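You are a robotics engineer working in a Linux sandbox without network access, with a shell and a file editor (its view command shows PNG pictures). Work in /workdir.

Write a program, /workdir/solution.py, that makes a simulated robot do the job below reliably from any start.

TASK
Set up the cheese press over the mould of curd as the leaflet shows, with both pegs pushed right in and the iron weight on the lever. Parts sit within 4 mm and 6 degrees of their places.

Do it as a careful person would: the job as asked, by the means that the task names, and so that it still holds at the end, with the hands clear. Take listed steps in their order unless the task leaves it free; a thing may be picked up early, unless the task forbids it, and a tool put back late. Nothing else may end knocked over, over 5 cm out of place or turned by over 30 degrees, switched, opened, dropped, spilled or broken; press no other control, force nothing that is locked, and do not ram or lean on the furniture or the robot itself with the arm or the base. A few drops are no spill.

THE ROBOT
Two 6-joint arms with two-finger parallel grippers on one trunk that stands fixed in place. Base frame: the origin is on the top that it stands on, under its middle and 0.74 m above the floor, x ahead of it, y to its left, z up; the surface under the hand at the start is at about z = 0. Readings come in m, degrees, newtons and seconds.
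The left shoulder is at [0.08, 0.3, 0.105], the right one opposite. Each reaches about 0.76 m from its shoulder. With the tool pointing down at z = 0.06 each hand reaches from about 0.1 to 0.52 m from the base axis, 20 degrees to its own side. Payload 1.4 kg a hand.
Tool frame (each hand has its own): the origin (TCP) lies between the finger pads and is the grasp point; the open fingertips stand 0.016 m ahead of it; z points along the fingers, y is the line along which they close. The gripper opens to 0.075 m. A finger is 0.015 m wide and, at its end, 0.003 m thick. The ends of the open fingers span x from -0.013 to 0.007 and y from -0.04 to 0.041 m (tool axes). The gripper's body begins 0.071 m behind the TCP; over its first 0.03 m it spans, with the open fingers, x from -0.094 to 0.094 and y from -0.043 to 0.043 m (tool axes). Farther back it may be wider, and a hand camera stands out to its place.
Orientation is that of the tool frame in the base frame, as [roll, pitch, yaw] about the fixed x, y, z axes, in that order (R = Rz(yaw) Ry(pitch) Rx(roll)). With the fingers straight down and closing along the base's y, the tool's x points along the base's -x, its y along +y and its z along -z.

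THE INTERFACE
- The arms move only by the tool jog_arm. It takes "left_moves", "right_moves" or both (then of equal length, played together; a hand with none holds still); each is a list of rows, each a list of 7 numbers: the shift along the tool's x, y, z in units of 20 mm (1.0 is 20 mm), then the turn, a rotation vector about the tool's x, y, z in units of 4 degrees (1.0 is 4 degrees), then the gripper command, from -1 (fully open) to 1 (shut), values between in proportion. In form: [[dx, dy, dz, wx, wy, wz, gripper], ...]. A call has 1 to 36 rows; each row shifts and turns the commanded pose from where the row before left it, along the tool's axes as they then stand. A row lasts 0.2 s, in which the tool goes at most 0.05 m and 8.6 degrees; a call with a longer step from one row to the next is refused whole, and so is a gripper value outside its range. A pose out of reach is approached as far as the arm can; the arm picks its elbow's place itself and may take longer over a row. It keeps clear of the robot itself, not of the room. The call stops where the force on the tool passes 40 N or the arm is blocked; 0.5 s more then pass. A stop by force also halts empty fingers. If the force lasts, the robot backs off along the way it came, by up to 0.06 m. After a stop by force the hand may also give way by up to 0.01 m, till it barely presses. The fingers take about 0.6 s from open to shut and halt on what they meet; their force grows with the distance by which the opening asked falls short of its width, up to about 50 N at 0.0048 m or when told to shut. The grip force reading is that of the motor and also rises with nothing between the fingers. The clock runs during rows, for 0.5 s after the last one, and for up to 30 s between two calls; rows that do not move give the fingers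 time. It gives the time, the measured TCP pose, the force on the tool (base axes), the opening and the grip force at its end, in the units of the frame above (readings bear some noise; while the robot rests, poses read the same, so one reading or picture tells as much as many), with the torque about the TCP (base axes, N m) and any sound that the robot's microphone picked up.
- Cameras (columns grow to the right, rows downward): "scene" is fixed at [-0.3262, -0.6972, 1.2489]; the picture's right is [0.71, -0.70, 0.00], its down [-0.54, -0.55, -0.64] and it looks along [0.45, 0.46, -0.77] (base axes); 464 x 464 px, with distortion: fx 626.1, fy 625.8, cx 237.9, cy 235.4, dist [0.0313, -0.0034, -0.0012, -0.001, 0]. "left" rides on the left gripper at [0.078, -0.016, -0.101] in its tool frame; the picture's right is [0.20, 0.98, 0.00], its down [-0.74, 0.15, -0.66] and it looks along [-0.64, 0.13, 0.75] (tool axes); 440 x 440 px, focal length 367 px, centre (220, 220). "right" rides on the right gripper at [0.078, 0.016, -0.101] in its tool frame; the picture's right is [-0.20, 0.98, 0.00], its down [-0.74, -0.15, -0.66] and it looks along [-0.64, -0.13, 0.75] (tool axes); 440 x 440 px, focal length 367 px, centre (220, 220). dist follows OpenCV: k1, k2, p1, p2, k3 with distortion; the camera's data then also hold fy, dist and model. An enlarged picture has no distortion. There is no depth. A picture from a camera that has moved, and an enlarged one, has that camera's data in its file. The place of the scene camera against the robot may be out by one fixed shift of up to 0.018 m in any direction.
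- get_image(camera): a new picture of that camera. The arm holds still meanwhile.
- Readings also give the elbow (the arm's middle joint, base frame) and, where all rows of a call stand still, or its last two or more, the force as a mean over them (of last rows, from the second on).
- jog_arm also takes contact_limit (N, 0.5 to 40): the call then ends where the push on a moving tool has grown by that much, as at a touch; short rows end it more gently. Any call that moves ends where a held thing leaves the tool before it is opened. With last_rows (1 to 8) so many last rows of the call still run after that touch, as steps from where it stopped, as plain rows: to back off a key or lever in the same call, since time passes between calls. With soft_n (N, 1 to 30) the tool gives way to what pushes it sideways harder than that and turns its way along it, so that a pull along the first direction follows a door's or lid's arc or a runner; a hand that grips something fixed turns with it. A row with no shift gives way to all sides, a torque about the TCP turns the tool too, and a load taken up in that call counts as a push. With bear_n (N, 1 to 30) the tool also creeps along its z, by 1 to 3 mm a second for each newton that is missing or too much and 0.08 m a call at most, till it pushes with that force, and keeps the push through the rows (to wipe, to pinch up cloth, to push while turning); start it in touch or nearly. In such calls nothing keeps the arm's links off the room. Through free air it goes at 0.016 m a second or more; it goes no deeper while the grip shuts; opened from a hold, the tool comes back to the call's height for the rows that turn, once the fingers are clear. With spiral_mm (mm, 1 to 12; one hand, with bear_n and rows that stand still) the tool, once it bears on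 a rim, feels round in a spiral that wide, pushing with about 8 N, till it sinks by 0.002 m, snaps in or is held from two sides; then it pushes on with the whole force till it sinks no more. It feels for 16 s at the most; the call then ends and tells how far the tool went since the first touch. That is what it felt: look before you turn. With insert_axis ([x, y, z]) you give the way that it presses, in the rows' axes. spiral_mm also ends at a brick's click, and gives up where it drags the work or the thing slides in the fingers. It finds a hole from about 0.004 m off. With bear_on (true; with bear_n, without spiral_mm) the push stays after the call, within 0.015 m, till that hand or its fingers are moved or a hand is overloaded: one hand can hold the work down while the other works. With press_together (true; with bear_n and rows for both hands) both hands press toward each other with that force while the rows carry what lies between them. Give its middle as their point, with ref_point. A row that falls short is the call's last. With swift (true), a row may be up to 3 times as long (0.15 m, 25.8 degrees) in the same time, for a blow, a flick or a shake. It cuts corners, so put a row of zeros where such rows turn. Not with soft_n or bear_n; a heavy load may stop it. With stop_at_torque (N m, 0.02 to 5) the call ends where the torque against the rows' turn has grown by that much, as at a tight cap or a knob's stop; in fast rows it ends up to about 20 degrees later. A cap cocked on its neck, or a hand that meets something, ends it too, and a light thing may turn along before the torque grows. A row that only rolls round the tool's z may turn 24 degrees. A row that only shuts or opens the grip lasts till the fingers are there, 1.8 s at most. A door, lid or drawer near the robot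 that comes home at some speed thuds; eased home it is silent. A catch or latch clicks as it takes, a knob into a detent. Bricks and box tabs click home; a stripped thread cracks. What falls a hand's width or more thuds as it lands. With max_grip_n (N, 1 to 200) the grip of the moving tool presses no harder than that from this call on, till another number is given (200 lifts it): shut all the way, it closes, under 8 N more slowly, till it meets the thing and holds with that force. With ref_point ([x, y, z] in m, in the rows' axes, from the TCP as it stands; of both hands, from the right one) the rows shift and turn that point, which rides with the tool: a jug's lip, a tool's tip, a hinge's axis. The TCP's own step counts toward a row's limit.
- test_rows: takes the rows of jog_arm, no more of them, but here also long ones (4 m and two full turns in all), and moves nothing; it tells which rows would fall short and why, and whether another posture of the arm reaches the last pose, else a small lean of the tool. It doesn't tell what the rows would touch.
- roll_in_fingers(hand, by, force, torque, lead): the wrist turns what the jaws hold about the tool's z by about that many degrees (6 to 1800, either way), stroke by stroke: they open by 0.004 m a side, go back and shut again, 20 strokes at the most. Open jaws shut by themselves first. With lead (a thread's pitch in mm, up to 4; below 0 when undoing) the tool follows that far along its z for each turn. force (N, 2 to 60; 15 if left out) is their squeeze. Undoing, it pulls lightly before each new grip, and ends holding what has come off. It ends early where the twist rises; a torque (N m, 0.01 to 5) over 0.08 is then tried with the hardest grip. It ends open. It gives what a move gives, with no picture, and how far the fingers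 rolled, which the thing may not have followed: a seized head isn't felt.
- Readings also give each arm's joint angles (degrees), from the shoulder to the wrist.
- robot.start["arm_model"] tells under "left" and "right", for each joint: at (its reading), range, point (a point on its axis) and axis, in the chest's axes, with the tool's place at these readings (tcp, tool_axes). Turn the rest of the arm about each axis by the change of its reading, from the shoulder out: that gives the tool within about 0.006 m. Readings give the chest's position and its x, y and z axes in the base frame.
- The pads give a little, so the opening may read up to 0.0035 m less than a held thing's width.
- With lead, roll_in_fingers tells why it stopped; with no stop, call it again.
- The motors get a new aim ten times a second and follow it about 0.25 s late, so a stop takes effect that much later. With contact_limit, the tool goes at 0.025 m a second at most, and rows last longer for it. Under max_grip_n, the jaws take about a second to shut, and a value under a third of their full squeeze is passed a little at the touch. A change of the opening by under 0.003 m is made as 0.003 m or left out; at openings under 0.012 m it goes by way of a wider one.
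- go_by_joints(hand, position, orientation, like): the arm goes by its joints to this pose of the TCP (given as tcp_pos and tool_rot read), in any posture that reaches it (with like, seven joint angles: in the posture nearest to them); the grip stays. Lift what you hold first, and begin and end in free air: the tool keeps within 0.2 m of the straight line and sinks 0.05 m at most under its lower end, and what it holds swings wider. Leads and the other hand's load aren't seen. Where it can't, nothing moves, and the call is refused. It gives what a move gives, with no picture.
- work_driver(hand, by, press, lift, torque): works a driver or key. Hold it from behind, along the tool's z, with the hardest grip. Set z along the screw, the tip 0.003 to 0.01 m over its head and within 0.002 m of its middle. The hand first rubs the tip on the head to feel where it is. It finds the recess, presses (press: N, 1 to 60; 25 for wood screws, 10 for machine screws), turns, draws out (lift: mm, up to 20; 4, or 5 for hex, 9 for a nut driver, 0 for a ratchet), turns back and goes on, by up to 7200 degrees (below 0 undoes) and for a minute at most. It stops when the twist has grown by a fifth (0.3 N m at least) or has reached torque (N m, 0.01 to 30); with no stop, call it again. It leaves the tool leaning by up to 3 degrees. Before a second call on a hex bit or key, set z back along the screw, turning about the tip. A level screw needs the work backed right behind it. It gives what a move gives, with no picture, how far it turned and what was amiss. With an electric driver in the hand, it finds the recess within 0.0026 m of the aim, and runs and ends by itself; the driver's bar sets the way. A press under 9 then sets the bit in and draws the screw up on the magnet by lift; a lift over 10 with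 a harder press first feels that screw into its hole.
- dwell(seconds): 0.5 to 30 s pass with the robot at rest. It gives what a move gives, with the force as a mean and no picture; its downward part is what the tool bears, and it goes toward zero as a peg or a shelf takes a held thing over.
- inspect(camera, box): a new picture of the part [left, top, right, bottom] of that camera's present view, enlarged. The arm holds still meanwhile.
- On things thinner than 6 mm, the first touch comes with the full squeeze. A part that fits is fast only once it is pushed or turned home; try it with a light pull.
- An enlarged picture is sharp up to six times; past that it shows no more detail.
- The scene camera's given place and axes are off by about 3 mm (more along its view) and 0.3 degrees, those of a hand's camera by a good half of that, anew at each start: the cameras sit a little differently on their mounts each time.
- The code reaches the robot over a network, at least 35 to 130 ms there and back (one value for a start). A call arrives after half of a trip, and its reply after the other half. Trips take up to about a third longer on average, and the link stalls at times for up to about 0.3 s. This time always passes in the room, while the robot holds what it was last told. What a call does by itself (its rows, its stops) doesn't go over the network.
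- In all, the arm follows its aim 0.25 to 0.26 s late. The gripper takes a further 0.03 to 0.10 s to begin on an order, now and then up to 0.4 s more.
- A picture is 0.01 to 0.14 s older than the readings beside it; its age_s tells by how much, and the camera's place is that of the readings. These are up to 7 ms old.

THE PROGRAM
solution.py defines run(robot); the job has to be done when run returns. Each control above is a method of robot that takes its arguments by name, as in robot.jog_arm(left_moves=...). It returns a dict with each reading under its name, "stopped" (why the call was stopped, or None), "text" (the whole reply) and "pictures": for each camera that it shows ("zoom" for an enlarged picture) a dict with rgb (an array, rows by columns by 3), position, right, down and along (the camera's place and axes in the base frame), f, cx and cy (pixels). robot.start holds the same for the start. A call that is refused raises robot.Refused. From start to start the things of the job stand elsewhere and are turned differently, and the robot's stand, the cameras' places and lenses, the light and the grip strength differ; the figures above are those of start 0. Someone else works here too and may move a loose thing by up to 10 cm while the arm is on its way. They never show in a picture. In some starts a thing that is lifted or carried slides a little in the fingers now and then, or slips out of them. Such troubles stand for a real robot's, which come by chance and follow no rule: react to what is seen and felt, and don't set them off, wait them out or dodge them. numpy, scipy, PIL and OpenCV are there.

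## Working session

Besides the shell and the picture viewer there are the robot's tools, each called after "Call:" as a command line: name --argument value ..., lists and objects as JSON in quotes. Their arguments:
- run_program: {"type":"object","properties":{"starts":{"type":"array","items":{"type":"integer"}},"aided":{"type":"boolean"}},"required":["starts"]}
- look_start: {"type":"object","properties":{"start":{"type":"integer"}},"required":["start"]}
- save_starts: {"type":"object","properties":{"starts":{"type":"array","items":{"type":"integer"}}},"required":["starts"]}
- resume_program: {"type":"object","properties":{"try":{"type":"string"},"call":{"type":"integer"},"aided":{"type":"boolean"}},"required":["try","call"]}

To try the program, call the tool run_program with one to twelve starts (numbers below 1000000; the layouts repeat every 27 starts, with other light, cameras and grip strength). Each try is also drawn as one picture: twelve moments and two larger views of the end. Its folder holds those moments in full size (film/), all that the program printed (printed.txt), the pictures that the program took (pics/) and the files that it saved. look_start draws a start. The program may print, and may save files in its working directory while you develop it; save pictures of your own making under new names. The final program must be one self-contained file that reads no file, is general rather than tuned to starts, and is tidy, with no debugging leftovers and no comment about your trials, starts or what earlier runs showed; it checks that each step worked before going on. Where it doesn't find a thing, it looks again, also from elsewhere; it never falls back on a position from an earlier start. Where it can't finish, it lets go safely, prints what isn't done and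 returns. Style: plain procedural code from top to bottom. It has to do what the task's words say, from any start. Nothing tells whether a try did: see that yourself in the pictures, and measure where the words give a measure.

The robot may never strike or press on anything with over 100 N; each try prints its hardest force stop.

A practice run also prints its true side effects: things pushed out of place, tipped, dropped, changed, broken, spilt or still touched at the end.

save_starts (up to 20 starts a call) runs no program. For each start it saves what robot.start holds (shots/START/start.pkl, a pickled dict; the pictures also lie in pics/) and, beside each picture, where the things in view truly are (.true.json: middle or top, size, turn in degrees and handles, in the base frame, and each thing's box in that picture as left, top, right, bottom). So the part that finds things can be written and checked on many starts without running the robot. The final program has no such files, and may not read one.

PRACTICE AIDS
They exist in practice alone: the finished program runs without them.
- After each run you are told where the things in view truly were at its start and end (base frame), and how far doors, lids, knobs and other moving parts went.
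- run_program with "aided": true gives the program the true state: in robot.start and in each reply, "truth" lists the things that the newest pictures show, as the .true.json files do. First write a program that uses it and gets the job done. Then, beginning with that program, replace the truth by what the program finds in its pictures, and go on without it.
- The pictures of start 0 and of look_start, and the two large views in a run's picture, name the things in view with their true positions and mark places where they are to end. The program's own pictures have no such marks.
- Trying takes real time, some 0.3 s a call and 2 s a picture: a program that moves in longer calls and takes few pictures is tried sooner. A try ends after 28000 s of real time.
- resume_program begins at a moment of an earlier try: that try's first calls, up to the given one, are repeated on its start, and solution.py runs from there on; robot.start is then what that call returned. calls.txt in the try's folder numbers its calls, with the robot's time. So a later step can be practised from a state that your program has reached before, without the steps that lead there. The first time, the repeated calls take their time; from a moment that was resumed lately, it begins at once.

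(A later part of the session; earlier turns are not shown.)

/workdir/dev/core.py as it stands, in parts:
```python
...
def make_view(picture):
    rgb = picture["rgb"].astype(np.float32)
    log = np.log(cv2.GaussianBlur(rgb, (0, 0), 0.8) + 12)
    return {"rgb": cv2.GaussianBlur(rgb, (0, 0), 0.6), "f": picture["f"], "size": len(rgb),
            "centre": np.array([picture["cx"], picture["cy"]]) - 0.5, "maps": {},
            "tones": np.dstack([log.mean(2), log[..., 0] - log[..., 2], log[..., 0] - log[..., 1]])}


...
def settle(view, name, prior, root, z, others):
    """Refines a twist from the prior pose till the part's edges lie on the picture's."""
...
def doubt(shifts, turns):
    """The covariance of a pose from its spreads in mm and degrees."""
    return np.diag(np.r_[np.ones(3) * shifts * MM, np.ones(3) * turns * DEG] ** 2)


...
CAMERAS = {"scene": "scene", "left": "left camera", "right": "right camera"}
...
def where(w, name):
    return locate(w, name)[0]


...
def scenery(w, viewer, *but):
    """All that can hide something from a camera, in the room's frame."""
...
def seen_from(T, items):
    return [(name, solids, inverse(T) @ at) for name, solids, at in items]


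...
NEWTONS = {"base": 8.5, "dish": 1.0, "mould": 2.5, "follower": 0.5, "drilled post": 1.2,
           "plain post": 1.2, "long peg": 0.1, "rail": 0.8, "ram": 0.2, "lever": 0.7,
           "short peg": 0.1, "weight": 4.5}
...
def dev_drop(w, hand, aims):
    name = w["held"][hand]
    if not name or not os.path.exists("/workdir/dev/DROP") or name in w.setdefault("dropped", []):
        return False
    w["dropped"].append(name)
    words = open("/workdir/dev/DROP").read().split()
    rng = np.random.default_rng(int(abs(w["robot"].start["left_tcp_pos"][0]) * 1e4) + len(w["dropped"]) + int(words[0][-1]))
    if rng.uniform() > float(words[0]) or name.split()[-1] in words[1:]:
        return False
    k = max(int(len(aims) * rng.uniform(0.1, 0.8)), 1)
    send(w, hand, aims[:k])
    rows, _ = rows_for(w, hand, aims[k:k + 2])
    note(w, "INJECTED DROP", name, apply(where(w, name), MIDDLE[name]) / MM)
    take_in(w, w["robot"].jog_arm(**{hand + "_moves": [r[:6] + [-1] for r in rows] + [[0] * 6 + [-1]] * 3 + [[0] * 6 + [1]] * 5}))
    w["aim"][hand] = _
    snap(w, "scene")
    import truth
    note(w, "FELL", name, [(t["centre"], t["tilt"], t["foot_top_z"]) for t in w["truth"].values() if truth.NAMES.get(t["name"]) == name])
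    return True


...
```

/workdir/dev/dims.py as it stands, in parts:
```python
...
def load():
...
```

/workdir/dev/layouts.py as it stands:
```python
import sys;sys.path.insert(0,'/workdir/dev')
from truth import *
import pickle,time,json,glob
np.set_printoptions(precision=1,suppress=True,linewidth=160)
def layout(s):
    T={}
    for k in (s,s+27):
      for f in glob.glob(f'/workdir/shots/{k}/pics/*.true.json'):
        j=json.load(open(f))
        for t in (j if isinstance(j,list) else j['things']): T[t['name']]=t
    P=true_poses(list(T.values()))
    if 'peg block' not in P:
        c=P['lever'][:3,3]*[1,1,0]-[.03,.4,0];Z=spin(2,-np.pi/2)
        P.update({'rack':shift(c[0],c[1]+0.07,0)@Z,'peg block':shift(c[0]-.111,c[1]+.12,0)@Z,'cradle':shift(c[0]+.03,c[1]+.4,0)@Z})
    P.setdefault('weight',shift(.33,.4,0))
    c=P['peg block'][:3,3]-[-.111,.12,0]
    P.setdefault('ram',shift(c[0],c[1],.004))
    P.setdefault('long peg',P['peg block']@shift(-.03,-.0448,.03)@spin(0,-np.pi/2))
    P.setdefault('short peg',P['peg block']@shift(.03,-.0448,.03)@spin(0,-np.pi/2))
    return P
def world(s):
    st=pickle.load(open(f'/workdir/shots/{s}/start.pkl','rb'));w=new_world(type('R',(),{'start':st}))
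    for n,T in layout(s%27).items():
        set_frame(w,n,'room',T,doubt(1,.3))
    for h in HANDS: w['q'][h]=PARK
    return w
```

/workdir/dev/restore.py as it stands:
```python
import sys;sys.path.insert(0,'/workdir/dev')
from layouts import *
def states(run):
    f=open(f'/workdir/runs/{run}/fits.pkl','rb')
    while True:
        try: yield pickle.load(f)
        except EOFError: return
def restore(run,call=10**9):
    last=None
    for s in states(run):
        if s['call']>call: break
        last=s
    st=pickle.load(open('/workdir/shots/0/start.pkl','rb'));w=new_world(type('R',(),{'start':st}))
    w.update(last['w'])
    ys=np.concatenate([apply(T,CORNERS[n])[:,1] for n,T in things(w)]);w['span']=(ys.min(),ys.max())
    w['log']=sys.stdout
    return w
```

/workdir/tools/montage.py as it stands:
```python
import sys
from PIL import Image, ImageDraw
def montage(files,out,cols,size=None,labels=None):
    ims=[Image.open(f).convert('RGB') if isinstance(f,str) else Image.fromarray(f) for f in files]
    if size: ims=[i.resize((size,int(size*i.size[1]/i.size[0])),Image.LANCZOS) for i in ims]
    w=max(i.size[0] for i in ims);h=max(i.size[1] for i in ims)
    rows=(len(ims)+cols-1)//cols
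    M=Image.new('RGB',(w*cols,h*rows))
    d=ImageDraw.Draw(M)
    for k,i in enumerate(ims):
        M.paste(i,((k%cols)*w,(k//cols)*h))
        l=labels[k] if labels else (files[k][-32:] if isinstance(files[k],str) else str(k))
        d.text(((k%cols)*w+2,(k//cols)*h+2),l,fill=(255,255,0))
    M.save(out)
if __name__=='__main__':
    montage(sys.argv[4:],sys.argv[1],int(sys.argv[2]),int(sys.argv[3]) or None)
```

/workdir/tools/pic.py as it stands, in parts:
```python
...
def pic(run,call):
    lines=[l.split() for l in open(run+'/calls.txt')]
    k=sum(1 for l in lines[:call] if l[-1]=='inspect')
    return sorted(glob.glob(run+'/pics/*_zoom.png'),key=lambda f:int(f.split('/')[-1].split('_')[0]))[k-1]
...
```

Call:
run_program --starts '[1,2,5,8,12,7]' --aided true

```text
start 1: the program ran to its end; ended at 2830 s after 1901 calls; force stops 0; side effects: ch guide post was dropped, not set down; ch follower was dropped, not set down; picture: runs/024_start1/film.png
truly, at the start (base frame, m): cheese press base middle [0.365, 0.253, 0.027], turned -84.0 degrees; whey dish middle [0.128, 0.468, 0.009], turned 125.0 degrees; cheese mould middle [0.338, 0.518, 0.036], turned 113.0 degrees; round follower middle [0.179, 0.63, 0.019], turned 160.0 degrees; drilled post middle [0.504, -0.262, 0.119], turned 136.0 degrees; plain post middle [0.547, 0.251, 0.119], turned -22.0 degrees; guide rail middle [0.348, -0.268, 0.008], turned 0.0 degrees; square ram middle [0.458, -0.15, 0.047], turned -90.0 degrees; press lever middle [0.488, 0.25, 0.038], turned -90.0 degrees; iron weight middle [0.397, 0.71, 0.017], turned -10.0 degrees; long peg middle [0.332, 0.0, 0.03], turned -90.0 degrees; short peg middle [0.311, -0.06, 0.031], turned -90.0 degrees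; leaflet middle [0.658, 0.512, 0.133], turned -94.0 degrees
truly, at the end (base frame, m): cheese press base middle [0.234, 0.095, 0.027], turned -162.0 degrees; whey dish middle [0.287, 0.111, 0.055], turned -4.0 degrees; cheese mould middle [0.287, 0.112, 0.086], turned 39.0 degrees; round follower middle [0.286, 0.112, 0.117], turned 78.0 degrees; drilled post middle [0.358, 0.134, 0.137], turned -163.0 degrees; plain post middle [0.215, 0.089, 0.136], turned 17.0 degrees; press lever middle [0.232, 0.094, 0.239], turned -162.0 degrees; iron weight middle [0.1, 0.052, 0.257], turned -144.0 degrees; long peg middle [0.351, 0.159, 0.031], turned 18.0 degrees
Not done: lever

start 2: the program ran to its end; ended at 1711 s after 1048 calls; force stops 0; side effects: none; picture: runs/024_start2/film.png
truly, at the start (base frame, m): cheese press base middle [0.372, -0.225, 0.027], turned -88.0 degrees; whey dish middle [0.2, -0.146, 0.009], turned -127.0 degrees; cheese mould middle [0.317, 0.04, 0.036], turned -68.0 degrees; round follower middle [0.345, 0.226, 0.019], turned -126.0 degrees; drilled post middle [0.555, -0.734, 0.119], turned 8.0 degrees; plain post middle [0.529, -0.572, 0.119], turned -179.0 degrees; guide rail middle [0.193, -0.656, 0.008], turned 151.0 degrees; square ram middle [0.458, -0.65, 0.047], turned -90.0 degrees; press lever middle [0.488, -0.25, 0.038], turned -90.0 degrees; iron weight middle [0.179, 0.081, 0.017], turned -18.0 degrees; long peg middle [0.332, -0.5, 0.03], turned -90.0 degrees; short peg middle [0.311, -0.56, 0.031], turned -90.0 degrees; leaflet middle [0.646, -0.003, 0.133], turned -95.0 degrees
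truly, at the end (base frame, m): cheese press base middle [0.372, -0.225, 0.027], turned -88.0 degrees; whey dish middle [0.372, -0.171, 0.055], turned -122.0 degrees; cheese mould middle [0.371, -0.173, 0.086], turned -82.0 degrees; round follower middle [0.37, -0.172, 0.117], turned -138.0 degrees; drilled post middle [0.369, -0.095, 0.136], turned 91.0 degrees; plain post middle [0.373, -0.245, 0.136], turned -88.0 degrees; guide rail middle [0.371, -0.17, 0.173], turned -89.0 degrees; press lever middle [0.488, -0.249, 0.038], turned -90.0 degrees; long peg middle [0.342, -0.096, 0.031], turned -89.0 degrees; short peg middle [0.311, -0.56, 0.031], turned -90.0 degrees
Not done: ram, lever, short peg, weight

start 5: the program ran to its end; ended at 1419 s after 1176 calls; force stops 0; side effects: none; picture: runs/024_start5/film.png
truly, at the start (base frame, m): cheese press base middle [0.374, -0.11, 0.027], turned -86.0 degrees; whey dish middle [0.189, -0.016, 0.009], turned 162.0 degrees; cheese mould middle [0.464, 0.148, 0.036], turned 150.0 degrees; round follower middle [0.246, 0.149, 0.019], turned -151.0 degrees; drilled post middle [0.206, -0.195, 0.119], turned -152.0 degrees; plain post middle [0.272, -0.57, 0.119], turned 114.0 degrees; guide rail middle [0.247, -0.487, 0.008], turned 168.0 degrees; square ram middle [0.458, -0.5, 0.047], turned -90.0 degrees; press lever middle [0.488, -0.1, 0.038], turned -90.0 degrees; iron weight middle [0.321, 0.245, 0.017], turned 170.0 degrees; long peg middle [0.332, -0.35, 0.03], turned -90.0 degrees; short peg middle [0.311, -0.41, 0.031], turned -90.0 degrees; leaflet middle [0.667, 0.089, 0.133], turned -92.0 degrees
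truly, at the end (base frame, m): cheese press base middle [0.359, -0.049, 0.027], turned -86.0 degrees; whey dish middle [0.353, 0.006, 0.055], turned -160.0 degrees; cheese mould middle [0.469, 0.165, 0.042], turned 122.0 degrees; round follower middle [0.246, 0.149, 0.019], turned -151.0 degrees; drilled post middle [0.206, -0.195, 0.119], turned -152.0 degrees; plain post middle [0.272, -0.57, 0.119], turned 114.0 degrees; guide rail middle [0.247, -0.487, 0.008], turned 168.0 degrees; square ram middle [0.458, -0.5, 0.047], turned -90.0 degrees; press lever middle [0.488, -0.108, 0.038], turned -90.0 degrees; long peg middle [0.332, -0.35, 0.03], turned -90.0 degrees; short peg middle [0.311, -0.41, 0.031], turned -90.0 degrees
Not done: mould, follower, drilled post, plain post, long peg, rail, ram, lever, short peg, weight

start 8: the program ran to its end; ended at 1128 s after 911 calls; force stops 0; side effects: none; picture: runs/024_start8/film.png
truly, at the start (base frame, m): cheese press base middle [0.368, -0.206, 0.027], turned -88.0 degrees; whey dish middle [0.194, 0.024, 0.009], turned -106.0 degrees; cheese mould middle [0.347, 0.063, 0.036], turned 81.0 degrees; round follower middle [0.249, 0.239, 0.019], turned -143.0 degrees; drilled post middle [0.629, -0.575, 0.119], turned 161.0 degrees; plain post middle [0.213, -0.499, 0.119], turned 31.0 degrees; guide rail middle [0.279, -0.706, 0.008], turned -97.0 degrees; square ram middle [0.458, -0.65, 0.047], turned -90.0 degrees; press lever middle [0.488, -0.25, 0.038], turned -90.0 degrees; iron weight middle [0.474, 0.246, 0.017], turned -68.0 degrees; long peg middle [0.332, -0.5, 0.03], turned -90.0 degrees; short peg middle [0.311, -0.56, 0.031], turned -90.0 degrees; leaflet middle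 [0.639, 0.072, 0.133], turned -96.0 degrees
truly, at the end (base frame, m): cheese press base middle [0.368, -0.206, 0.027], turned -88.0 degrees; whey dish middle [0.366, -0.152, 0.055], turned -26.0 degrees; cheese mould middle [0.367, -0.152, 0.086], turned 51.0 degrees; round follower middle [0.366, -0.152, 0.117], turned -133.0 degrees; drilled post middle [0.364, -0.077, 0.136], turned -89.0 degrees; plain post middle [0.369, -0.226, 0.136], turned 92.0 degrees; guide rail middle [0.279, -0.706, 0.008], turned -97.0 degrees; square ram middle [0.458, -0.65, 0.047], turned -90.0 degrees; press lever middle [0.488, -0.25, 0.038], turned -90.0 degrees; iron weight middle [0.474, 0.246, 0.017], turned -68.0 degrees; short peg middle [0.311, -0.56, 0.031], turned -90.0 degrees
Not done: long peg, rail, ram, lever, short peg, weight

start 12: the program ran to its end; ended at 767 s after 564 calls; force stops 0; side effects: none; picture: runs/024_start12/film.png
truly, at the start (base frame, m): cheese press base middle [0.371, 0.14, 0.027], turned -84.0 degrees; whey dish middle [0.181, 0.131, 0.009], turned -55.0 degrees; cheese mould middle [0.255, 0.402, 0.036], turned -1.0 degrees; round follower middle [0.303, 0.511, 0.019], turned 168.0 degrees; drilled post middle [0.56, 0.179, 0.119], turned 21.0 degrees; plain post middle [0.597, -0.213, 0.119], turned 55.0 degrees; guide rail middle [0.128, -0.075, 0.008], turned 117.0 degrees; square ram middle [0.458, -0.25, 0.047], turned -90.0 degrees; press lever middle [0.488, 0.15, 0.038], turned -90.0 degrees; iron weight middle [0.403, 0.567, 0.017], turned 149.0 degrees; short peg middle [0.311, -0.16, 0.031], turned -90.0 degrees; leaflet middle [0.662, 0.435, 0.133], turned -91.0 degrees
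truly, at the end (base frame, m): cheese press base middle [0.391, 0.256, 0.027], turned -96.0 degrees; whey dish middle [0.397, 0.311, 0.055], turned 1.0 degrees; cheese mould middle [0.255, 0.447, 0.042], turned 80.0 degrees; round follower middle [0.303, 0.511, 0.019], turned 168.0 degrees; drilled post middle [0.56, 0.179, 0.119], turned 21.0 degrees; plain post middle [0.597, -0.213, 0.119], turned 55.0 degrees; guide rail middle [0.128, -0.075, 0.008], turned 117.0 degrees; press lever middle [0.488, 0.15, 0.038], turned -90.0 degrees; iron weight middle [0.403, 0.567, 0.017], turned 149.0 degrees; long peg middle [0.332, -0.1, 0.03], turned -90.0 degrees; short peg middle [0.311, -0.16, 0.031], turned -90.0 degrees
Not done: mould, follower, drilled post, plain post, long peg, rail, ram, lever, short peg, weight

start 7: the program crashed; ended at 4874 s after 3026 calls; force stops 0; side effects: none; picture: runs/024_start7/film.png
truly, at the start (base frame, m): cheese press base middle [0.244, -0.109, 0.027], turned -6.0 degrees; whey dish middle [0.201, 0.087, 0.009], turned -159.0 degrees; cheese mould middle [0.332, 0.196, 0.036], turned -97.0 degrees; round follower middle [0.262, 0.328, 0.019], turned -98.0 degrees; drilled post middle [0.173, -0.124, 0.061], turned 43.0 degrees; plain post middle [0.555, -0.17, 0.119], turned 38.0 degrees; guide rail middle [0.289, -0.506, 0.008], turned 21.0 degrees; square ram middle [0.458, -0.45, 0.047], turned -90.0 degrees; press lever middle [0.488, -0.05, 0.038], turned -90.0 degrees; iron weight middle [0.228, 0.43, 0.017], turned -59.0 degrees; long peg middle [0.332, -0.3, 0.03], turned -90.0 degrees; short peg middle [0.311, -0.36, 0.031], turned -90.0 degrees; leaflet middle [0.634, 0.14, 0.133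], turned -90.0 degrees
truly, at the end (base frame, m): cheese press base middle [0.253, -0.056, 0.027], turned 17.0 degrees; whey dish middle [0.2, -0.073, 0.055], turned -33.0 degrees; cheese mould middle [0.201, -0.072, 0.086], turned -140.0 degrees; round follower middle [0.201, -0.073, 0.117], turned 175.0 degrees; drilled post middle [0.128, -0.094, 0.136], turned -163.0 degrees; plain post middle [0.207, -0.168, 0.018], turned -70.0 degrees; guide rail middle [0.289, -0.506, 0.008], turned 21.0 degrees; square ram middle [0.458, -0.45, 0.047], turned -90.0 degrees; press lever middle [0.488, -0.05, 0.038], turned -90.0 degrees; iron weight middle [0.228, 0.43, 0.017], turned -59.0 degrees; long peg middle [0.332, -0.3, 0.03], turned -90.0 degrees; short peg middle [0.311, -0.36, 0.031], turned -90.0 degrees; leaflet middle [0.634, 0.14, 0.133], turned -90.0 degrees
Traceback (most recent call last):
  File "solution.py", line 2810, in run
    undone = check_press(w)
  File "solution.py", line 2777, in check_press
    loosen(w, name, wobble(w, name, 1))
                    ~~~~~~^^^^^^^^^^^^
  File "solution.py", line 1030, in wobble
    parent, T = w["frames"][name]
                ~~~~~~~~~~~^^^^^^
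KeyError: 'follower'
```

```bash
cd /workdir; tail -8 /tmp/mem.txt | tr '\n' ' '; echo; for r in 1 2 5 8 12 7; do echo "== $r"; grep "INJECTED\|FELL\|left the tool\|SEEK\|SHOVE\|RESULT" runs/024_start$r/log.txt | cut -c1-7,14-100 | sed 's/RESULT \([a-z ]*\) \[.*\] /R \1 /; s/INJECTED DROP/DROP/' | awk '{printf "%s | ", $0}' | sed 's/  */ /g' | cut -c1-1500; echo; done
```

```text
19:02 524 3459 load average: 0.59, 0.49, 0.51 19:06 509 3475 load average: 0.38, 0.43, 0.48 19:10 482 3502 load average: 0.43, 0.44, 0.47 19:14 371 3613 load average: 0.21, 0.37, 0.43 
== 1
 370.8 R dish True | 433.1 R mould True | 469.6 DROP follower [417.8 261.2 188.9] | 472.6 FELL follower [([0.413, 0.225, 0.019], 0, [0.0, 0.038])] | 478.7 SEEK follower | 574.2 R follower True | 644.7 R drilled post True | 690.5 DROP plain post [173.4 188.4 257.4] | 693.5 FELL plain post [([0.331, 0.233, 0.015], 90, [0.0, 0.03])] | 699.3 SEEK plain post | 892.0 R plain post True | 1012.7 DROP long peg [230. -47.1 110.6] | 1016.1 FELL long peg [([0.242, -0.03, 0.007], 86, [-0.007, 0.021])] | 1021.9 SEEK long peg | 1190.3 R long peg False | 1230.9 R long peg True | 1345.5 R rail True | 1436.8 R ram True | 1566.4 R lever True | 1624.6 DROP short peg [450.9 168.3 377.2] | 1627.6 FELL short peg [([0.627, 0.132, 0.009], 90, [-0.003, 0.021])] | 1633.4 SEEK short peg | 1665.7 SHOVE short peg left [626.9 177.2 20.5] [612. 113.9 20.5] | 1721.1 SEEK short peg | 1754.3 SHOVE short peg left [646.4 169. 21.2] [624.4 98.1 21.2] | 1805.6 SEEK short peg | 1841.8 SHOVE short peg left [628.6 110.9 20.8] [625.2 52.5 20.8] | 1896.7 SEEK short peg | 1940.6 SHOVE short peg right [630.8 -33.5 20. ] [627. 1.6 20. ] | 1983.5 SEEK short peg | 2024.5 SHOVE short peg right [641.7 -36.9 19.8] [619. 42.6 19.8] | 2071.0 SEEK short peg | 2109.7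 SHOVE short peg right [626. -8.1 19.5] [620. 34.1 19.5] | 2149.1 SEEK short peg | 2188.8 SHOVE short peg right [637.1 0.4 20.3] [605. 86.2 20.3] | 2236.7 SEEK short peg | 2279.7 SHOVE short peg right [621.6 40.2 17.9] [605.5 83.7 17.9] | 2321.5 SEEK short peg | 2362.9

== 2
 322.9 R dish True | 352.3 DROP mould [366.9 -91.1 170.9] | 355.3 FELL mould [([0.364, -0.062, 0.082], 0, [0.046, 0.118])] | 360.9 SEEK mould | 489.2 R mould True | 570.8 R follower True | 616.7 DROP drilled post [ 423.6 -133.9 433.9] | 619.6 FELL drilled post [([0.257, -0.109, 0.045], 107, [-0.004, 0.094])] | 625.4 SEEK drilled post | 763.1 R drilled post True | 812.1 DROP plain post [ 523.5 -463.9 229.2] | 815.1 FELL plain post [([0.513, -0.458, 0.119], 1, [0.0, 0.238])] | 821.0 SEEK plain post | 965.6 R plain post True | 1071.6 R long peg True | 1117.5 DROP rail [ 429.4 -570.7 230.6] | 1120.8 FELL rail [([0.398, -0.644, 0.034], 165, [0.0, 0.067])] | 1126.8 SEEK rail | 1261.5 R rail True | 1301.2 DROP ram [ 493.9 -250.8 344.8] | 1304.2 FELL ram [([0.523, -0.112, 0.009], 90, [0.0, 0.018])] | 1310.0 SEEK ram | 

== 5
 353.7 DROP dish [188.8 -27.3 58. ] | 356.7 FELL dish [([0.191, -0.012, 0.009], 0, [0.0, 0.018])] | 362.4 SEEK dish | 1103.1 R dish True | 1137.0 DROP mould [431.1 66.8 135.7] | 1140.0 FELL mould [([0.469, 0.165, 0.042], 90, [-0.016, 0.099])] | 1145.8 SEEK mould | 

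== 8
 312.2 DROP dish [ 301.8 -160.4 110.6] | 315.3 FELL dish [([0.279, -0.165, 0.035], 34, [-0.009, 0.079])] | 319.6 SEEK dish | 424.7 R dish True | 453.1 DROP mould [373.9 14.7 117.7] | 456.3 FELL mould [([0.356, 0.029, 0.036], 0, [0.0, 0.072])] | 461.8 SEEK mould | 587.6 R mould True | 679.4 R follower True | 756.2 R drilled post True | 849.5 R plain post True | 895.8 DROP long peg [ 486.4 -186.1 458.9] | 899.1 FELL long peg [([0.439, -0.209, 0.007], 86, [-0.005, 0.02])] | 904.7 SEEK long peg | 

== 12
 306.9 DROP dish [317. 66.1 178.5] | 309.9 FELL dish [([0.279, 0.045, 0.009], 0, [0.0, 0.018])] | 315.8 SEEK dish | 424.1 R dish True | 456.8 DROP mould [369.9 395.5 167.4] | 459.8 FELL mould [([0.252, 0.428, 0.042], 90, [-0.005, 0.089])] | 465.6 SEEK mould | 

== 7
 397.8 DROP dish [217.9 36.6 91.1] | 400.9 FELL dish [([0.2, 0.055, 0.009], 0, [0.0, 0.018])] | 406.9 SEEK dish | 518.1 R dish True | 596.7 R mould True | 670.1 R follower True | 709.8 STOPPED stopped in row 5 (left hand): the held thing left the tool; the commanded pose | 715.8 SEEK drilled post | 1031.3 R drilled post True | 1072.5 DROP plain post [385.9 -98.7 252.7] | 1075.6 FELL plain post [([0.252, -0.145, 0.018], 90, [0.0, 0.036])] | 1081.8 SEEK plain post | 1313.4 SHOVE plain post right [ 394.3 -112.7 20.7] [ 350. -130.8 20.7] | 1364.7 SEEK plain post | 1498.3 SHOVE plain post right [ 354.6 -114.8 32.8] [ 322.5 -127.9 32.8] | 1548.0 SEEK plain post | 1675.5 SHOVE plain post right [ 340.8 -122.5 30.9] [ 307.1 -136.6 30.9] | 1721.9 SEEK plain post | 1872.6 SHOVE plain post right [ 347.1 -133.2 23.8] [ 313.4 -147.3 23.8] | 1918.6 SEEK plain post | 2054.4 SHOVE plain post right [ 343. -125.3 31.1] [ 309.4 -138.7 31.1] | 2098.4 SEEK plain post | 2245.5 SHOVE plain post right [ 344.4 -127.3 33.1] [ 313.1 -139.8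 33.1] | 2290.8 SEEK plain post | 2396.9 SHOVE plain post right [ 346.4 -136.4 25.3] [ 310.6 -150.6 25.3] | 2440.5 SEEK plain post | 2550.8 SHOVE plain post right [ 348.9 -132.9 32.1] [ 310.2 -147.6 32.1] | 2596.5 SEEK plain post | 2648.9 SHOVE plain post right [ 345.2 -130.7 24.6] [ 311.1 -143.6 24.6] | 2694.1 SEEK plain post | 2840.7 SHOVE plain post right [ 347.7 -133.8 29.9] [ 304.1 -150.1 29.9] | 2882.5 SEEK plain post | 2991.1 SHOVE plain post right [ 346.4 -131.
```

```bash
cd /workdir && awk 'NR%2==1' /tmp/mem.txt | sort -k2 -n | tail -1; grep CHECK runs/024_start1/log.txt | cut -c14-100; for r in "2 1310 ram" "8 904 long"; do set -- $r; echo == $1; awk -v t=$2 '$1>t' runs/024_start$1/log.txt | grep "weigh.* $3.* ok \|find \|overlook" | sed 's/np.float64//g' | cut -c1-7,14-95 | head -36; done
```

```text
17:34 2566 1418
CHECK dish [ 0.1 -0.3 -0.1  0.1  0.2  0.3] True
CHECK mould [-1.  -1.2  0.3  0.1  0.1  0.6] True
CHECK follower [ 2.8  0.1  0.1 -0.   0.  -0.6] True
CHECK drilled post [ 0.2  0.   0.9 -0.   0.5 -0. ] True
CHECK plain post [ 0.4 -0.2 -0.4  0.   0.2 -0.1] True
CHECK long peg [-0.4  0.   1.5  0.1  0.1  0.2] True
CHECK rail [-0.6 -0.2  0.4 -0.3  0.4  0.1] True
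CHECK ram [-0.4  0.2 -1.   0.1  0.6 -0.3] True
CHECK lever [-1.7  0.1 -3.2 -0.2  1.8  0.1] False
CHECK short peg [-0.  -0.3  1.4 -0.1 -0.9  0. ] True
CHECK weight [-0.4 -0.5 -0.3  0.2  0.5 -0.2] True
== 2
== 8
 904.7 find scene long peg 0.0 
 904.7 find left long peg 0.0 
 904.7 find right long peg 0.0 
 908.8 find scene long peg 0.0 
 908.8 overlook [ 430. -160.   20.] [((19.2), 26), ((16.6), 2)] 53.21
 917.1 find left long peg 0.05 WRONG 69mm 13d
 917.1 overlook [ 470. -240.   20.] [((19.5), 40), ((21.4), 5)] 65.81
 936.9 find right long peg 0.0 
 936.9 overlook [ 390. -400.   20.] [((20.4), 24), ((18.2), 1)] 81.06
 952.1 find left long peg 0.0 WRONG 305mm 83d
 952.1 overlook [630. -40.  20.] [((9.2), 40), ((9.8), 22)] 58.23
 969.7 find right long peg 0.01 WRONG 165mm 85d
 969.7 overlook [ 430. -120.   20.] [((13.0), 24), ((11.6), 2)] 72.48
 985.7 find left long peg 0.0 
 985.7 overlook [ 150. -440.   20.] [((19.2), 21), ((0.0), 0)] 112.03
 993.0 find left long peg 0.0 
 993.0 overlook [630.  80.  20.] [((6.6), 40), ((8.0), 25)] 91.36
1009.9 find right long peg 0.0 
1009.9 overlook [150.   0.  20.] [((0.0), 0), ((0.0), 0)] 77.23
1009.9 find right long peg 0.0 
1009.9 overlook [ 390. -240.   20.] [((9.8), 31), ((9.4), 3)] 69.73
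1028.1 find left long peg 0.0 
1028.1 overlook [670. -80.  20.] [((4.3), 40), ((6.2), 24)] 98.3
1043.7 find right long peg 0.05 WRONG 59mm 165d
1043.7 overlook [ 110. -320.   20.] [((12.2), 23), ((0.0), 0)] 97.24
1057.8 find left long peg 0.02 WRONG 162mm 17d
1057.8 overlook [670. 240.  20.] [((11.1), 40), ((5.4), 11)] 83.35
1067.3 find left long peg 0.0 
1067.3 overlook [110. 320.  20.] [((0.0), 0), ((16.3), 25)] 70.14
1080.5 find right long peg 0.0 
```

```bash
cd /workdir && grep -a -A400 "SEEK ram" runs/024_start2/log.txt | grep -a "weigh.* ram.* ok \|find \|overlook\|confirm.* ram" | sed 's/np.float64//g' | cut -c1-7,14-95 | head -30; python3 - <<'EOF'
import json,glob,numpy as np,subprocess
def views(run,P,t0,n=4):
    out=[]
    fs=sorted(glob.glob(f'/workdir/runs/{run}/pics/*_zoom.json'),key=lambda f:int(f.split('/')[-1].split('_')[0]))
    for f in fs[t0:]:
        j=json.load(open(f))
        d=np.array(P)-j['position'];z=d@j['along'];u=d@j['right']/z*j['f']+j['cx'];v=d@j['down']/z*j['f']+j['cy']
        if z>0 and 20<u<420 and 20<v<420 and 360<j['f']<372: out.append((f[:-5]+'.png',u,v))
    return out
from PIL import Image,ImageDraw
k=0
for run,P,t0 in (('024_start2',(.523,-.112,.009),-230),('024_start8',(.439,-.209,.007),-250)):
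    for f,u,v in views(run,P,t0)[:4]:
        im=Image.open(f).convert('RGB');ImageDraw.Draw(im).ellipse([u-25,v-25,u+25,v+25],outline='lime');im.save(f'/tmp/m{k}.png');k+=1;print(f)
subprocess.run(['python3','tools/montage.py','v/a.png','4','330']+[f'/tmp/m{i}.png' for i in range(k)])
EOF
```

```text
1310.0 find scene ram 0.34 WRONG 493mm 11d
1326.5 confirm right ram 0.0 0.0 11.02 faith 0.14 0.02
1330.7 confirm right ram 0.0 0.0 1.66 faith 0.14 0.02
1351.4 confirm left ram 0.0 0.0 2.17 faith 0.14 0.02
/workdir/runs/024_start2/pics/557_zoom.png
/workdir/runs/024_start2/pics/582_zoom.png
/workdir/runs/024_start2/pics/586_zoom.png
/workdir/runs/024_start2/pics/611_zoom.png
/workdir/runs/024_start8/pics/478_zoom.png
/workdir/runs/024_start8/pics/503_zoom.png
/workdir/runs/024_start8/pics/526_zoom.png
/workdir/runs/024_start8/pics/536_zoom.png
```

View /workdir/v/a.png

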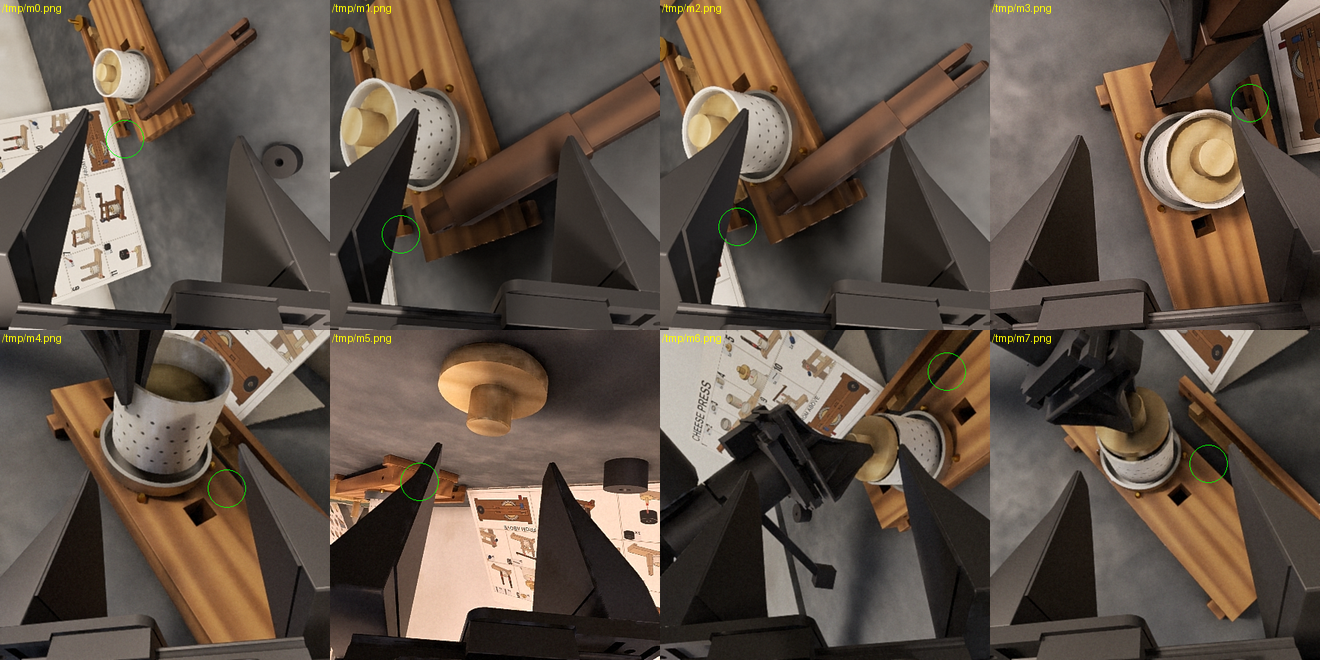

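```bash
cd /workdir && awk '$1>360 && $1<1104' runs/024_start5/log.txt | grep -a "find \|confirm.* dish\|TAKE\|BLOCKED\|closed\|ROUTE\|CAUGHT\|PUT\|SET\|SEEK" | cut -c1-7,14-85 | head -40; echo; awk '$1>1080 && $1<1560' runs/024_start7/log.txt | grep -a "find \|confirm.*plain post\|TAKE\|BLOCKED\|closed\|ROUTE\|SHOVE\|shoving\|SEEK\|TRUTH base" | cut -c1-7,14-100 | head -42
```

```text
 362.4 SEEK dish
 362.4 find scene dish 0.28 ok 12mm 10d
 362.4 find left dish 0.88 ok 15mm 2d
 390.4 confirm right dish 0.16 0.93 3.98 faith 0.17 0.02
 393.8 confirm right dish 0.22 0.91 3.28 faith 0.19 0.02
 410.1 confirm left dish 0.88 0.88 2.59 faith 0.6 0.02
 413.4 confirm left dish 0.82 1.0 2.49 faith 0.6 0.02
 413.4 ROUTE dish 1.69 0 0
 413.4 TAKE dish left [-0.3 50.2 21.5] [ 0.3  0.  -0.9] 0
 431.8 closed 4.7 57.1
 436.9 ROUTE dish 4.0 0 0
 436.9 PUT IN dish left [ 0.3  0.1 -0.9] [  57.8   19.3   99.5   55.4  107.4 -1
 461.2 CAUGHT dish
 481.1 CAUGHT dish
 509.7 CAUGHT dish
 512.3 ROUTE dish 3.62 0 0
 512.3 PUT IN dish left [ 0.3  0.2 -0.9] [ 59.5  25.4  91.   64.  107.4 -85.7]
 541.3 CAUGHT dish
 559.3 CAUGHT dish
 579.5 CAUGHT dish
 582.0 ROUTE dish 1.86 0 0
 582.0 PUT IN dish left [-0.1 -0.3 -1. ] [34.9 41.9 64.4 70.2 71.7 99.7]
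 632.0 CAUGHT dish
 681.5 CAUGHT dish
 707.5 CAUGHT dish
 710.1 ROUTE dish 0.84 0 0
 710.1 PUT IN dish left [ 0.1  0.2 -1. ] [ 59.8  38.3  69.8  80.3 100.4 -55.2]
 751.4 CAUGHT dish
 779.5 CAUGHT dish
 799.0 CAUGHT dish
 801.4 ROUTE dish 1.0 0 0
 801.4 SET DOWN dish left [235.6 -68.1   0. ]
 827.9 ROUTE dish 2.0 0 0
 827.9 TAKE dish right [-14.3  48.1  21.4] [-0.1 -0.2 -1. ] 0
 856.9 closed 3.8 56.4
 864.1 ROUTE dish 4.0 0 0
 864.1 PUT IN dish right [ 0.1 -0.1 -1. ] [ 52.8  15.4 101.9  57.1  99.6 -98.9]
 887.4 CAUGHT dish
 901.8 CAUGHT dish
 918.0 CAUGHT dish

1081.8 SEEK plain post
1081.8 find scene plain post 0.11 WRONG 423mm 89d
1081.8 find left plain post 0.02 WRONG 157mm 111d
1081.8 find right plain post 0.0 
1110.4 find scene plain post 0.1 WRONG 426mm 119d
1137.8 find left plain post 0.09 WRONG 182mm 102d
1171.9 find left plain post 0.19 WRONG 250mm 159d
1200.6 find left plain post 0.32 WRONG 148mm 88d
1233.5 confirm right plain post 0.0 0.61 4.5 faith 0.05 0.02
1237.3 confirm right plain post 0.0 0.56 4.49 faith -0.01 0.02
1255.2 find right plain post 0.42 WRONG 20mm 90d
1281.2 confirm right plain post 0.28 0.58 3.63 faith 0.24 0.05
1292.2 confirm right plain post 0.44 0.59 1.7 faith 0.32 0.08
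1306.3 confirm left plain post 0.16 0.93 1.76 faith 0.28 0.18
1313.4 confirm left plain post 0.49 0.53 1.8 faith 0.36 0.18
1313.4 ROUTE plain post
1313.4 SHOVE plain post right [ 394.3 -112.7   20.7] [ 350.  -130.8   20.7]
1347.3 shoving [-1.  -0.7  1.7] [-0.2 -0.5 -1.6]
1348.4 shoving [0.6 0.3 0.2] [ 0.3 -1.   0.5]
1350.5 shoving [0.7 1.6 2.2] [ 0.  -0.9  2.6]
1352.6 shoving [-1.1 -1.7 -0.5] [-0.1 -1.   2.3]
1354.8 shoving [-1.4 -1.5 -0.7] [-0.1 -1.2  1.3]
1356.9 shoving [0.5 0.  0.9] [-0.1 -1.3  1.5]
1359.0 shoving [-0.1 -0.8 -0.4] [-0.3 -1.1  1.1]
1361.1 shoving [-0.4 -0.2  0.5] [-0.  -0.9  2.4]
1364.7 SEEK plain post
1364.7 find scene plain post 0.12 WRONG 380mm 87d
1364.7 find left plain post 0.0 
1364.7 find right plain post 0.1 WRONG 128mm 154d
1431.5 find scene plain post 0.22 WRONG 15mm 90d
1456.1 find left plain post 0.62 WRONG 14mm 91d
1477.1 confirm right plain post 0.65 0.92 2.48 faith 0.59 0.47
1481.3 confirm right plain post 0.59 0.76 1.59 faith 0.6 0.75
1494.5 confirm left plain post 0.6 0.95 1.64 faith 0.6 1.15
1498.3 confirm left plain post 0.6 0.79 1.62 faith 0.6 1.4
1498.3 ROUTE plain post
1498.3 SHOVE plain post right [ 354.6 -114.8   32.8] [ 322.5 -127.9   32.8]
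1531.9 shoving [-0.   0.8  3.1] [ 0.2 -0.5  0.1]
1533.8 shoving [ 0.8 -0.8  1.3] [ 1.1 -1.   3.1]
1534.9 shoving [-1.8  0.7  0.1] [ 1.  -0.3  3.4]
1537.1 shoving [-0.8  0.8 -0.3] [-0.4 -0.9  1.9]
1538.3 shoving [ 0.  -0.3  1.1] [-0.1 -0.8  2.7]
```

```bash
cd /workdir && awk '$1>413 && $1<484' runs/024_start5/log.txt | grep -a -v "path\|arrived" | grep -a "dish\|drive\|lift\|at grasp" | cut -c1-7,14-125 | head -52; ls runs/024_start5/fits | wc -l
```

```text
 413.4    weigh 299 left dish 0.82 = q0.84 e1.00 t1.00 n100 ok 11mm 2d s3.6
 413.4 confirm left dish 0.82 1.0 2.49 faith 0.6 0.02
 413.4    fit 300 left dish q0.85 s0.6 n828 
 413.4 ROUTE dish 1.69 0 0
 413.4 TAKE dish left [-0.3 50.2 21.5] [ 0.3  0.  -0.9] 0
 425.6    fit 304 left dish q0.87 s2.4 n1053 
 425.6    fit 305 left dish q0.86 s1.3 n1980 
 428.0    fit 307 left dish q0.83 s1.6 n882 
 428.0 at grasp [ 0.7 -0.9 -0.2 -0.1 -0.2  0.1] [ 0.8 -0.2 -0.7]
 429.8 at grasp [-0.1  0.2 -0.2  0.1 -0.1  0.3] [ 1.9 -0.3 -2. ]
 435.1 lift [ 0.3 -1.2 -0.1  0.2 -0.1  0. ] [-1.3  0.1  2.5] 4.7
 436.9 lift [0.2 1.1 0.7 0.  0.  0. ] [-1.9  0.3  3.6] 4.7
 436.9    fit 314 left dish q0.83 s1.4 n954 
 436.9    fit 315 scene dish q0.72 s3.1 n762 
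 436.9    fit 316 scene dish q0.70 s0.6 n127 
 436.9 ROUTE dish 4.0 0 0
 436.9 PUT IN dish left [ 0.3  0.1 -0.9] [  57.8   19.3   99.5   55.4  107.4 -104. ]
 442.9    fit 320 scene dish q0.50 s1.0 n67 
 442.9    fit 321 left dish q0.85 s0.6 n990 
 442.9    fit 322 scene dish q0.66 s2.3 n402 
 445.8 line up dish [17.2  0.5] 0.96
 445.8 watch right ['base', 'dish'] 10 0.96 [0.7 0.7 0.7]
 452.7    fit 326 right dish q0.70 s1.3 n666 
 452.7    fit 327 right dish q0.76 s0.8 n1386 
 455.5    fit 330 right dish q0.75 s1.3 n1377 
 455.5 line up dish [12.2  0.5] 0.59
 455.5 drive [12.2  0.5] 0.8 [ 1.1 -0.2 -0.8] 0.1
 457.0 drive [7.6 1.2] 1.3 [ 1.1 -0.1 -1.3] 0.4
 458.2 drive [6.3 1.4] 3.6 [ 2.  -0.4 -3.5] 0.5
 459.2 drive [5.  2.1] 3.9 [ 1.5 -0.2 -3.9] 0.5
 460.2 drive [5.  0.8] 4.5 [ 1.4 -0.1 -4.5] 0.5
 461.2 drive [4.8 0.8] 5.3 [ 1.7 -0.1 -5.3] 0.5
 461.2 CAUGHT dish
 463.6    fit 338 left dish q0.84 s1.0 n990 
 464.9 line up dish [15.4  1.2] 1.19
 464.9 watch right ['base', 'dish'] 9 1.19 [0.7 0.8 0.8]
 467.5    fit 342 right dish q0.71 s1.6 n462 
 467.5    fit 343 right dish q0.76 s0.6 n1035 
 471.7    fit 348 right dish q0.72 s0.6 n1026 
 471.7 line up dish [11.  2.] 0.55
 474.6    fit 352 right dish q0.72 s0.7 n1035 
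 474.6 line up dish [12.3  0.3] 0.51
 474.6 drive [12.3  0.3] -1.6 [-0.4  0.1  1.6] 0.2
 476.1 drive [8.9 0.7] 1.2 [ 1.   0.1 -1.2] 0.4
 477.1 drive [6.1 0.9] 2.6 [ 1.2 -0.1 -2.6] 0.4
 478.1 drive [5.6 0.9] 3.3 [ 1.2 -0.3 -3.3] 0.5
 479.1 drive [5.6 1. ] 4.4 [ 1.8 -0.1 -4.4] 0.4
 480.1 drive [5.1 0.7] 4.7 [ 1.5 -0.2 -4.7] 0.4
 481.1 drive [4.3 0.9] 5.3 [ 1.9 -0.2 -5.3] 0.2
 481.1 CAUGHT dish
 483.6    fit 361 left dish q0.84 s0.6 n990 
200
```

```bash
cd /workdir && grep -a "TRUTH\|SITE\|SET DOWN\|TAKE base" runs/024_start5/log.txt | cut -c1-7,14-130 | head -14; awk '$1>440 && $1<462' runs/024_start5/log.txt | grep -a "base" | cut -c1-7,14-100; awk '$1>918 && $1<1104' runs/024_start5/log.txt | grep -a "CAUGHT\|PUT\|RESULT\|drive" | tail -8 | cut -c1-7,14-100; python3 tools/montage.py v/a.png 3 440 runs/024_start5/fits/0326.png runs/024_start5/fits/0330.png runs/024_start5/fits/0338.png
```

```text
 295.2 SITE [ 380.9 -107.1] -86 31.29 [5.6 3.7 2.6 4.4 5.2 2.2 1.9 1.9 1.9 1.9]
 295.2 SITE [363.2 -88.4] -92 38.07 [5.5 3.7 2.7 4.4 5.2 1.9 1.9 1.9 1.9 1.9]
 295.2 SITE [ 353.9 -101.3] -88 38.63 [5.8 3.7 2.7 4.4 5.2 2.2 1.9 1.9 1.9 1.9]
 295.2 TRUTH base [359. -49.   0.] -86.0 believed [ 380.9 -107.1   -0.8]
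 295.2 TRUTH ram [456.8  67.3  47. ] -90.0 0 [0.004, 0.09] believed [395.7  57.9  45.3]
 295.2 TRUTH long peg [298.4 -47.9  30. ] -90.0 90 [0.021, 0.039] believed [237.5 -57.5  29.8]
 295.2 TRUTH short peg [356.8 -73.1  31. ] -90.0 93 [0.02, 0.041] believed [295.8 -82.6  30.4]
 345.1 SET DOWN dish left [190.8 -31.7  30. ]
 356.7 SET DOWN dish left [203.9 -34.3  30. ]
 356.7 SET DOWN dish left [182.3 -51.3  30. ]
 356.7 SET DOWN dish left [159.2 -26.1  30. ]
 512.3 TRUTH base [359. -49.   0.] -86.0 believed [367.3 -70.4  -2.1]
 512.3 TRUTH dish [-30.1  -0.9  67. ] 178.0 0 [0.058, 0.077] believed [-54.3  -0.3  67.6]
 512.3 TRUTH ram [456.8  67.3  47. ] -90.0 0 [0.004, 0.09] believed [432.2  67.6  50.3]
 442.9    fit 320 scene base q0.43 s0.6 n333 
 442.9    fit 321 left base q0.37 s2.8 n804 
 442.9    fit 322 scene base q0.71 s0.7 n217 
 445.8 watch right ['base', 'dish'] 10 0.96 [0.7 0.7 0.7]
 452.7    fit 326 right base q0.39 s1.6 n732 
 452.7    fit BAD 327 right base q0.32 s0.9 n1237 
 455.5    fit BAD 330 right base q0.33 s0.7 n1350 
1046.8 CAUGHT dish
1093.9 drive [11.2  1.2] -2.7 [-0.6  0.6  2.7] 0.2
1095.3 drive [5.6 0.9] 0.5 [-0.2  0.3 -0.5] 0.1
1096.5 drive [2.1 0.8] 2.3 [ 0.2  0.  -2.3] 0.3
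1097.6 drive [-0.8  1.2] 2.3 [ 0.2  0.  -2.3] 0.1
1097.6 drive [0.  0.8] 2.3 [ 0.2  0.  -2.3] 0.1
1097.6 driven [0.2 0.9]
1103.1 RESULT dish [-1.2 -1.9  1.2 -0.2  0.   0.5] True
```

View /workdir/v/a.png

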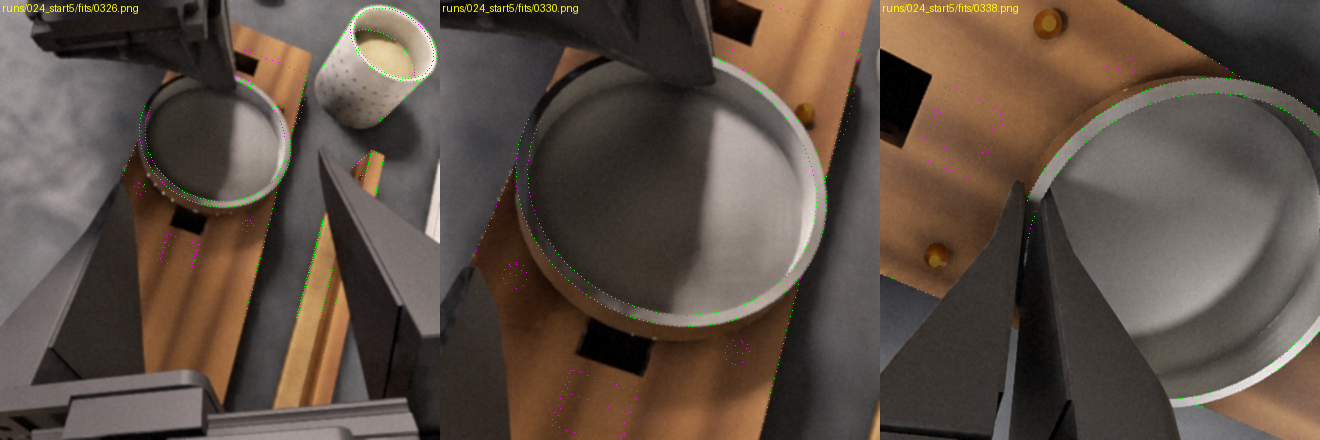

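```bash
cd /workdir && cat tools/pic.py; cat > /tmp/wk.py <<'EOF'
import sys;sys.path.insert(0,'/workdir/dev');sys.path.insert(0,'/workdir/tools')
from restore import *
import subprocess,scipy.linalg as sl
from PIL import Image
run,lo,hi,step=sys.argv[1],int(sys.argv[2]),int(sys.argv[3]),int(sys.argv[4])
S=[s for s in states(run) if lo<=s['call']<=hi and s['name'] in NEWTONS][::step]
files=subprocess.run(['python3','/workdir/tools/pic.py','runs/'+run]+[str(s['call']) for s in S],capture_output=True,text=True,cwd='/workdir').stdout.split()
w=restore(run,lo+5);out=[]
for s,f in zip(S,files):
    w.update(s['w'])
    view=make_view({'rgb':np.array(Image.open('/workdir/'+f).convert('RGB')),'f':s['f'],'cx':s['centre'][0]+.5,'cy':s['centre'][1]+.5})
    others=seen_from(where(w,CAMERAS[s['camera']]),scenery(w,s['camera'],s['name']))
    fit=settle(view,s['name'],s['pose'],np.sqrt(doubt(.3,.1)),np.zeros(6),others)
    if not fit: continue
    m=fit['marks'];L=m['length']*np.where(m['outline'],1,.4);n=m['normal'];K=15*np.eye(2)
    wk=sl.eigvalsh((n.T*L*fit['match'])@n+.6*K,(n.T*L)@n+K)[0]
    out.append((s['call'],s['camera'],s['name'],fit['quality'],wk,np.linalg.eigvalsh((n.T*L)@n)[0]))
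pickle.dump(out,open(f'/tmp/wk_{run}.pkl','wb'))
if len(sys.argv)>5:
    print(' '.join('%d%s:%.2f/%.2f(%d)'%(c,cam[0],q,k,l) for c,cam,n,q,k,l in out if n==sys.argv[5]))
else:
    for name in NEWTONS:
        a=np.array([o[3:5] for o in out if o[2]==name and o[3]>.36])
        if len(a): print(name,len(a),np.percentile(a[:,1],[0,2,5,10,50]).round(2).tolist())
EOF
export OMP_NUM_THREADS=1 OPENBLAS_NUM_THREADS=1; (python3 /tmp/wk.py 024_start5 150 420 1 base > /tmp/o1 &  python3 /tmp/wk.py 023_start4 150 1400 1; wait; cat /tmp/o1)
```

```text
import sys,glob
def pic(run,call):
    lines=[l.split() for l in open(run+'/calls.txt')]
    k=sum(1 for l in lines[:call] if l[-1]=='inspect')
    return sorted(glob.glob(run+'/pics/*_zoom.png'),key=lambda f:int(f.split('/')[-1].split('_')[0]))[k-1]
if __name__=='__main__':
    print(' '.join(pic(sys.argv[1],int(c)) for c in sys.argv[2:]))Traceback (most recent call last):
  File "/tmp/wk.py", line 8, in <module>
    w=restore(run,lo+5);out=[]
  File "/workdir/dev/restore.py", line 14, in restore
    w.update(last['w'])
             ~~~~^^^^^
TypeError: 'NoneType' object is not subscriptable
Traceback (most recent call last):
  File "/tmp/wk.py", line 8, in <module>
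    w=restore(run,lo+5);out=[]
  File "/workdir/dev/restore.py", line 14, in restore
    w.update(last['w'])
             ~~~~^^^^^
TypeError: 'NoneType' object is not subscriptable
```

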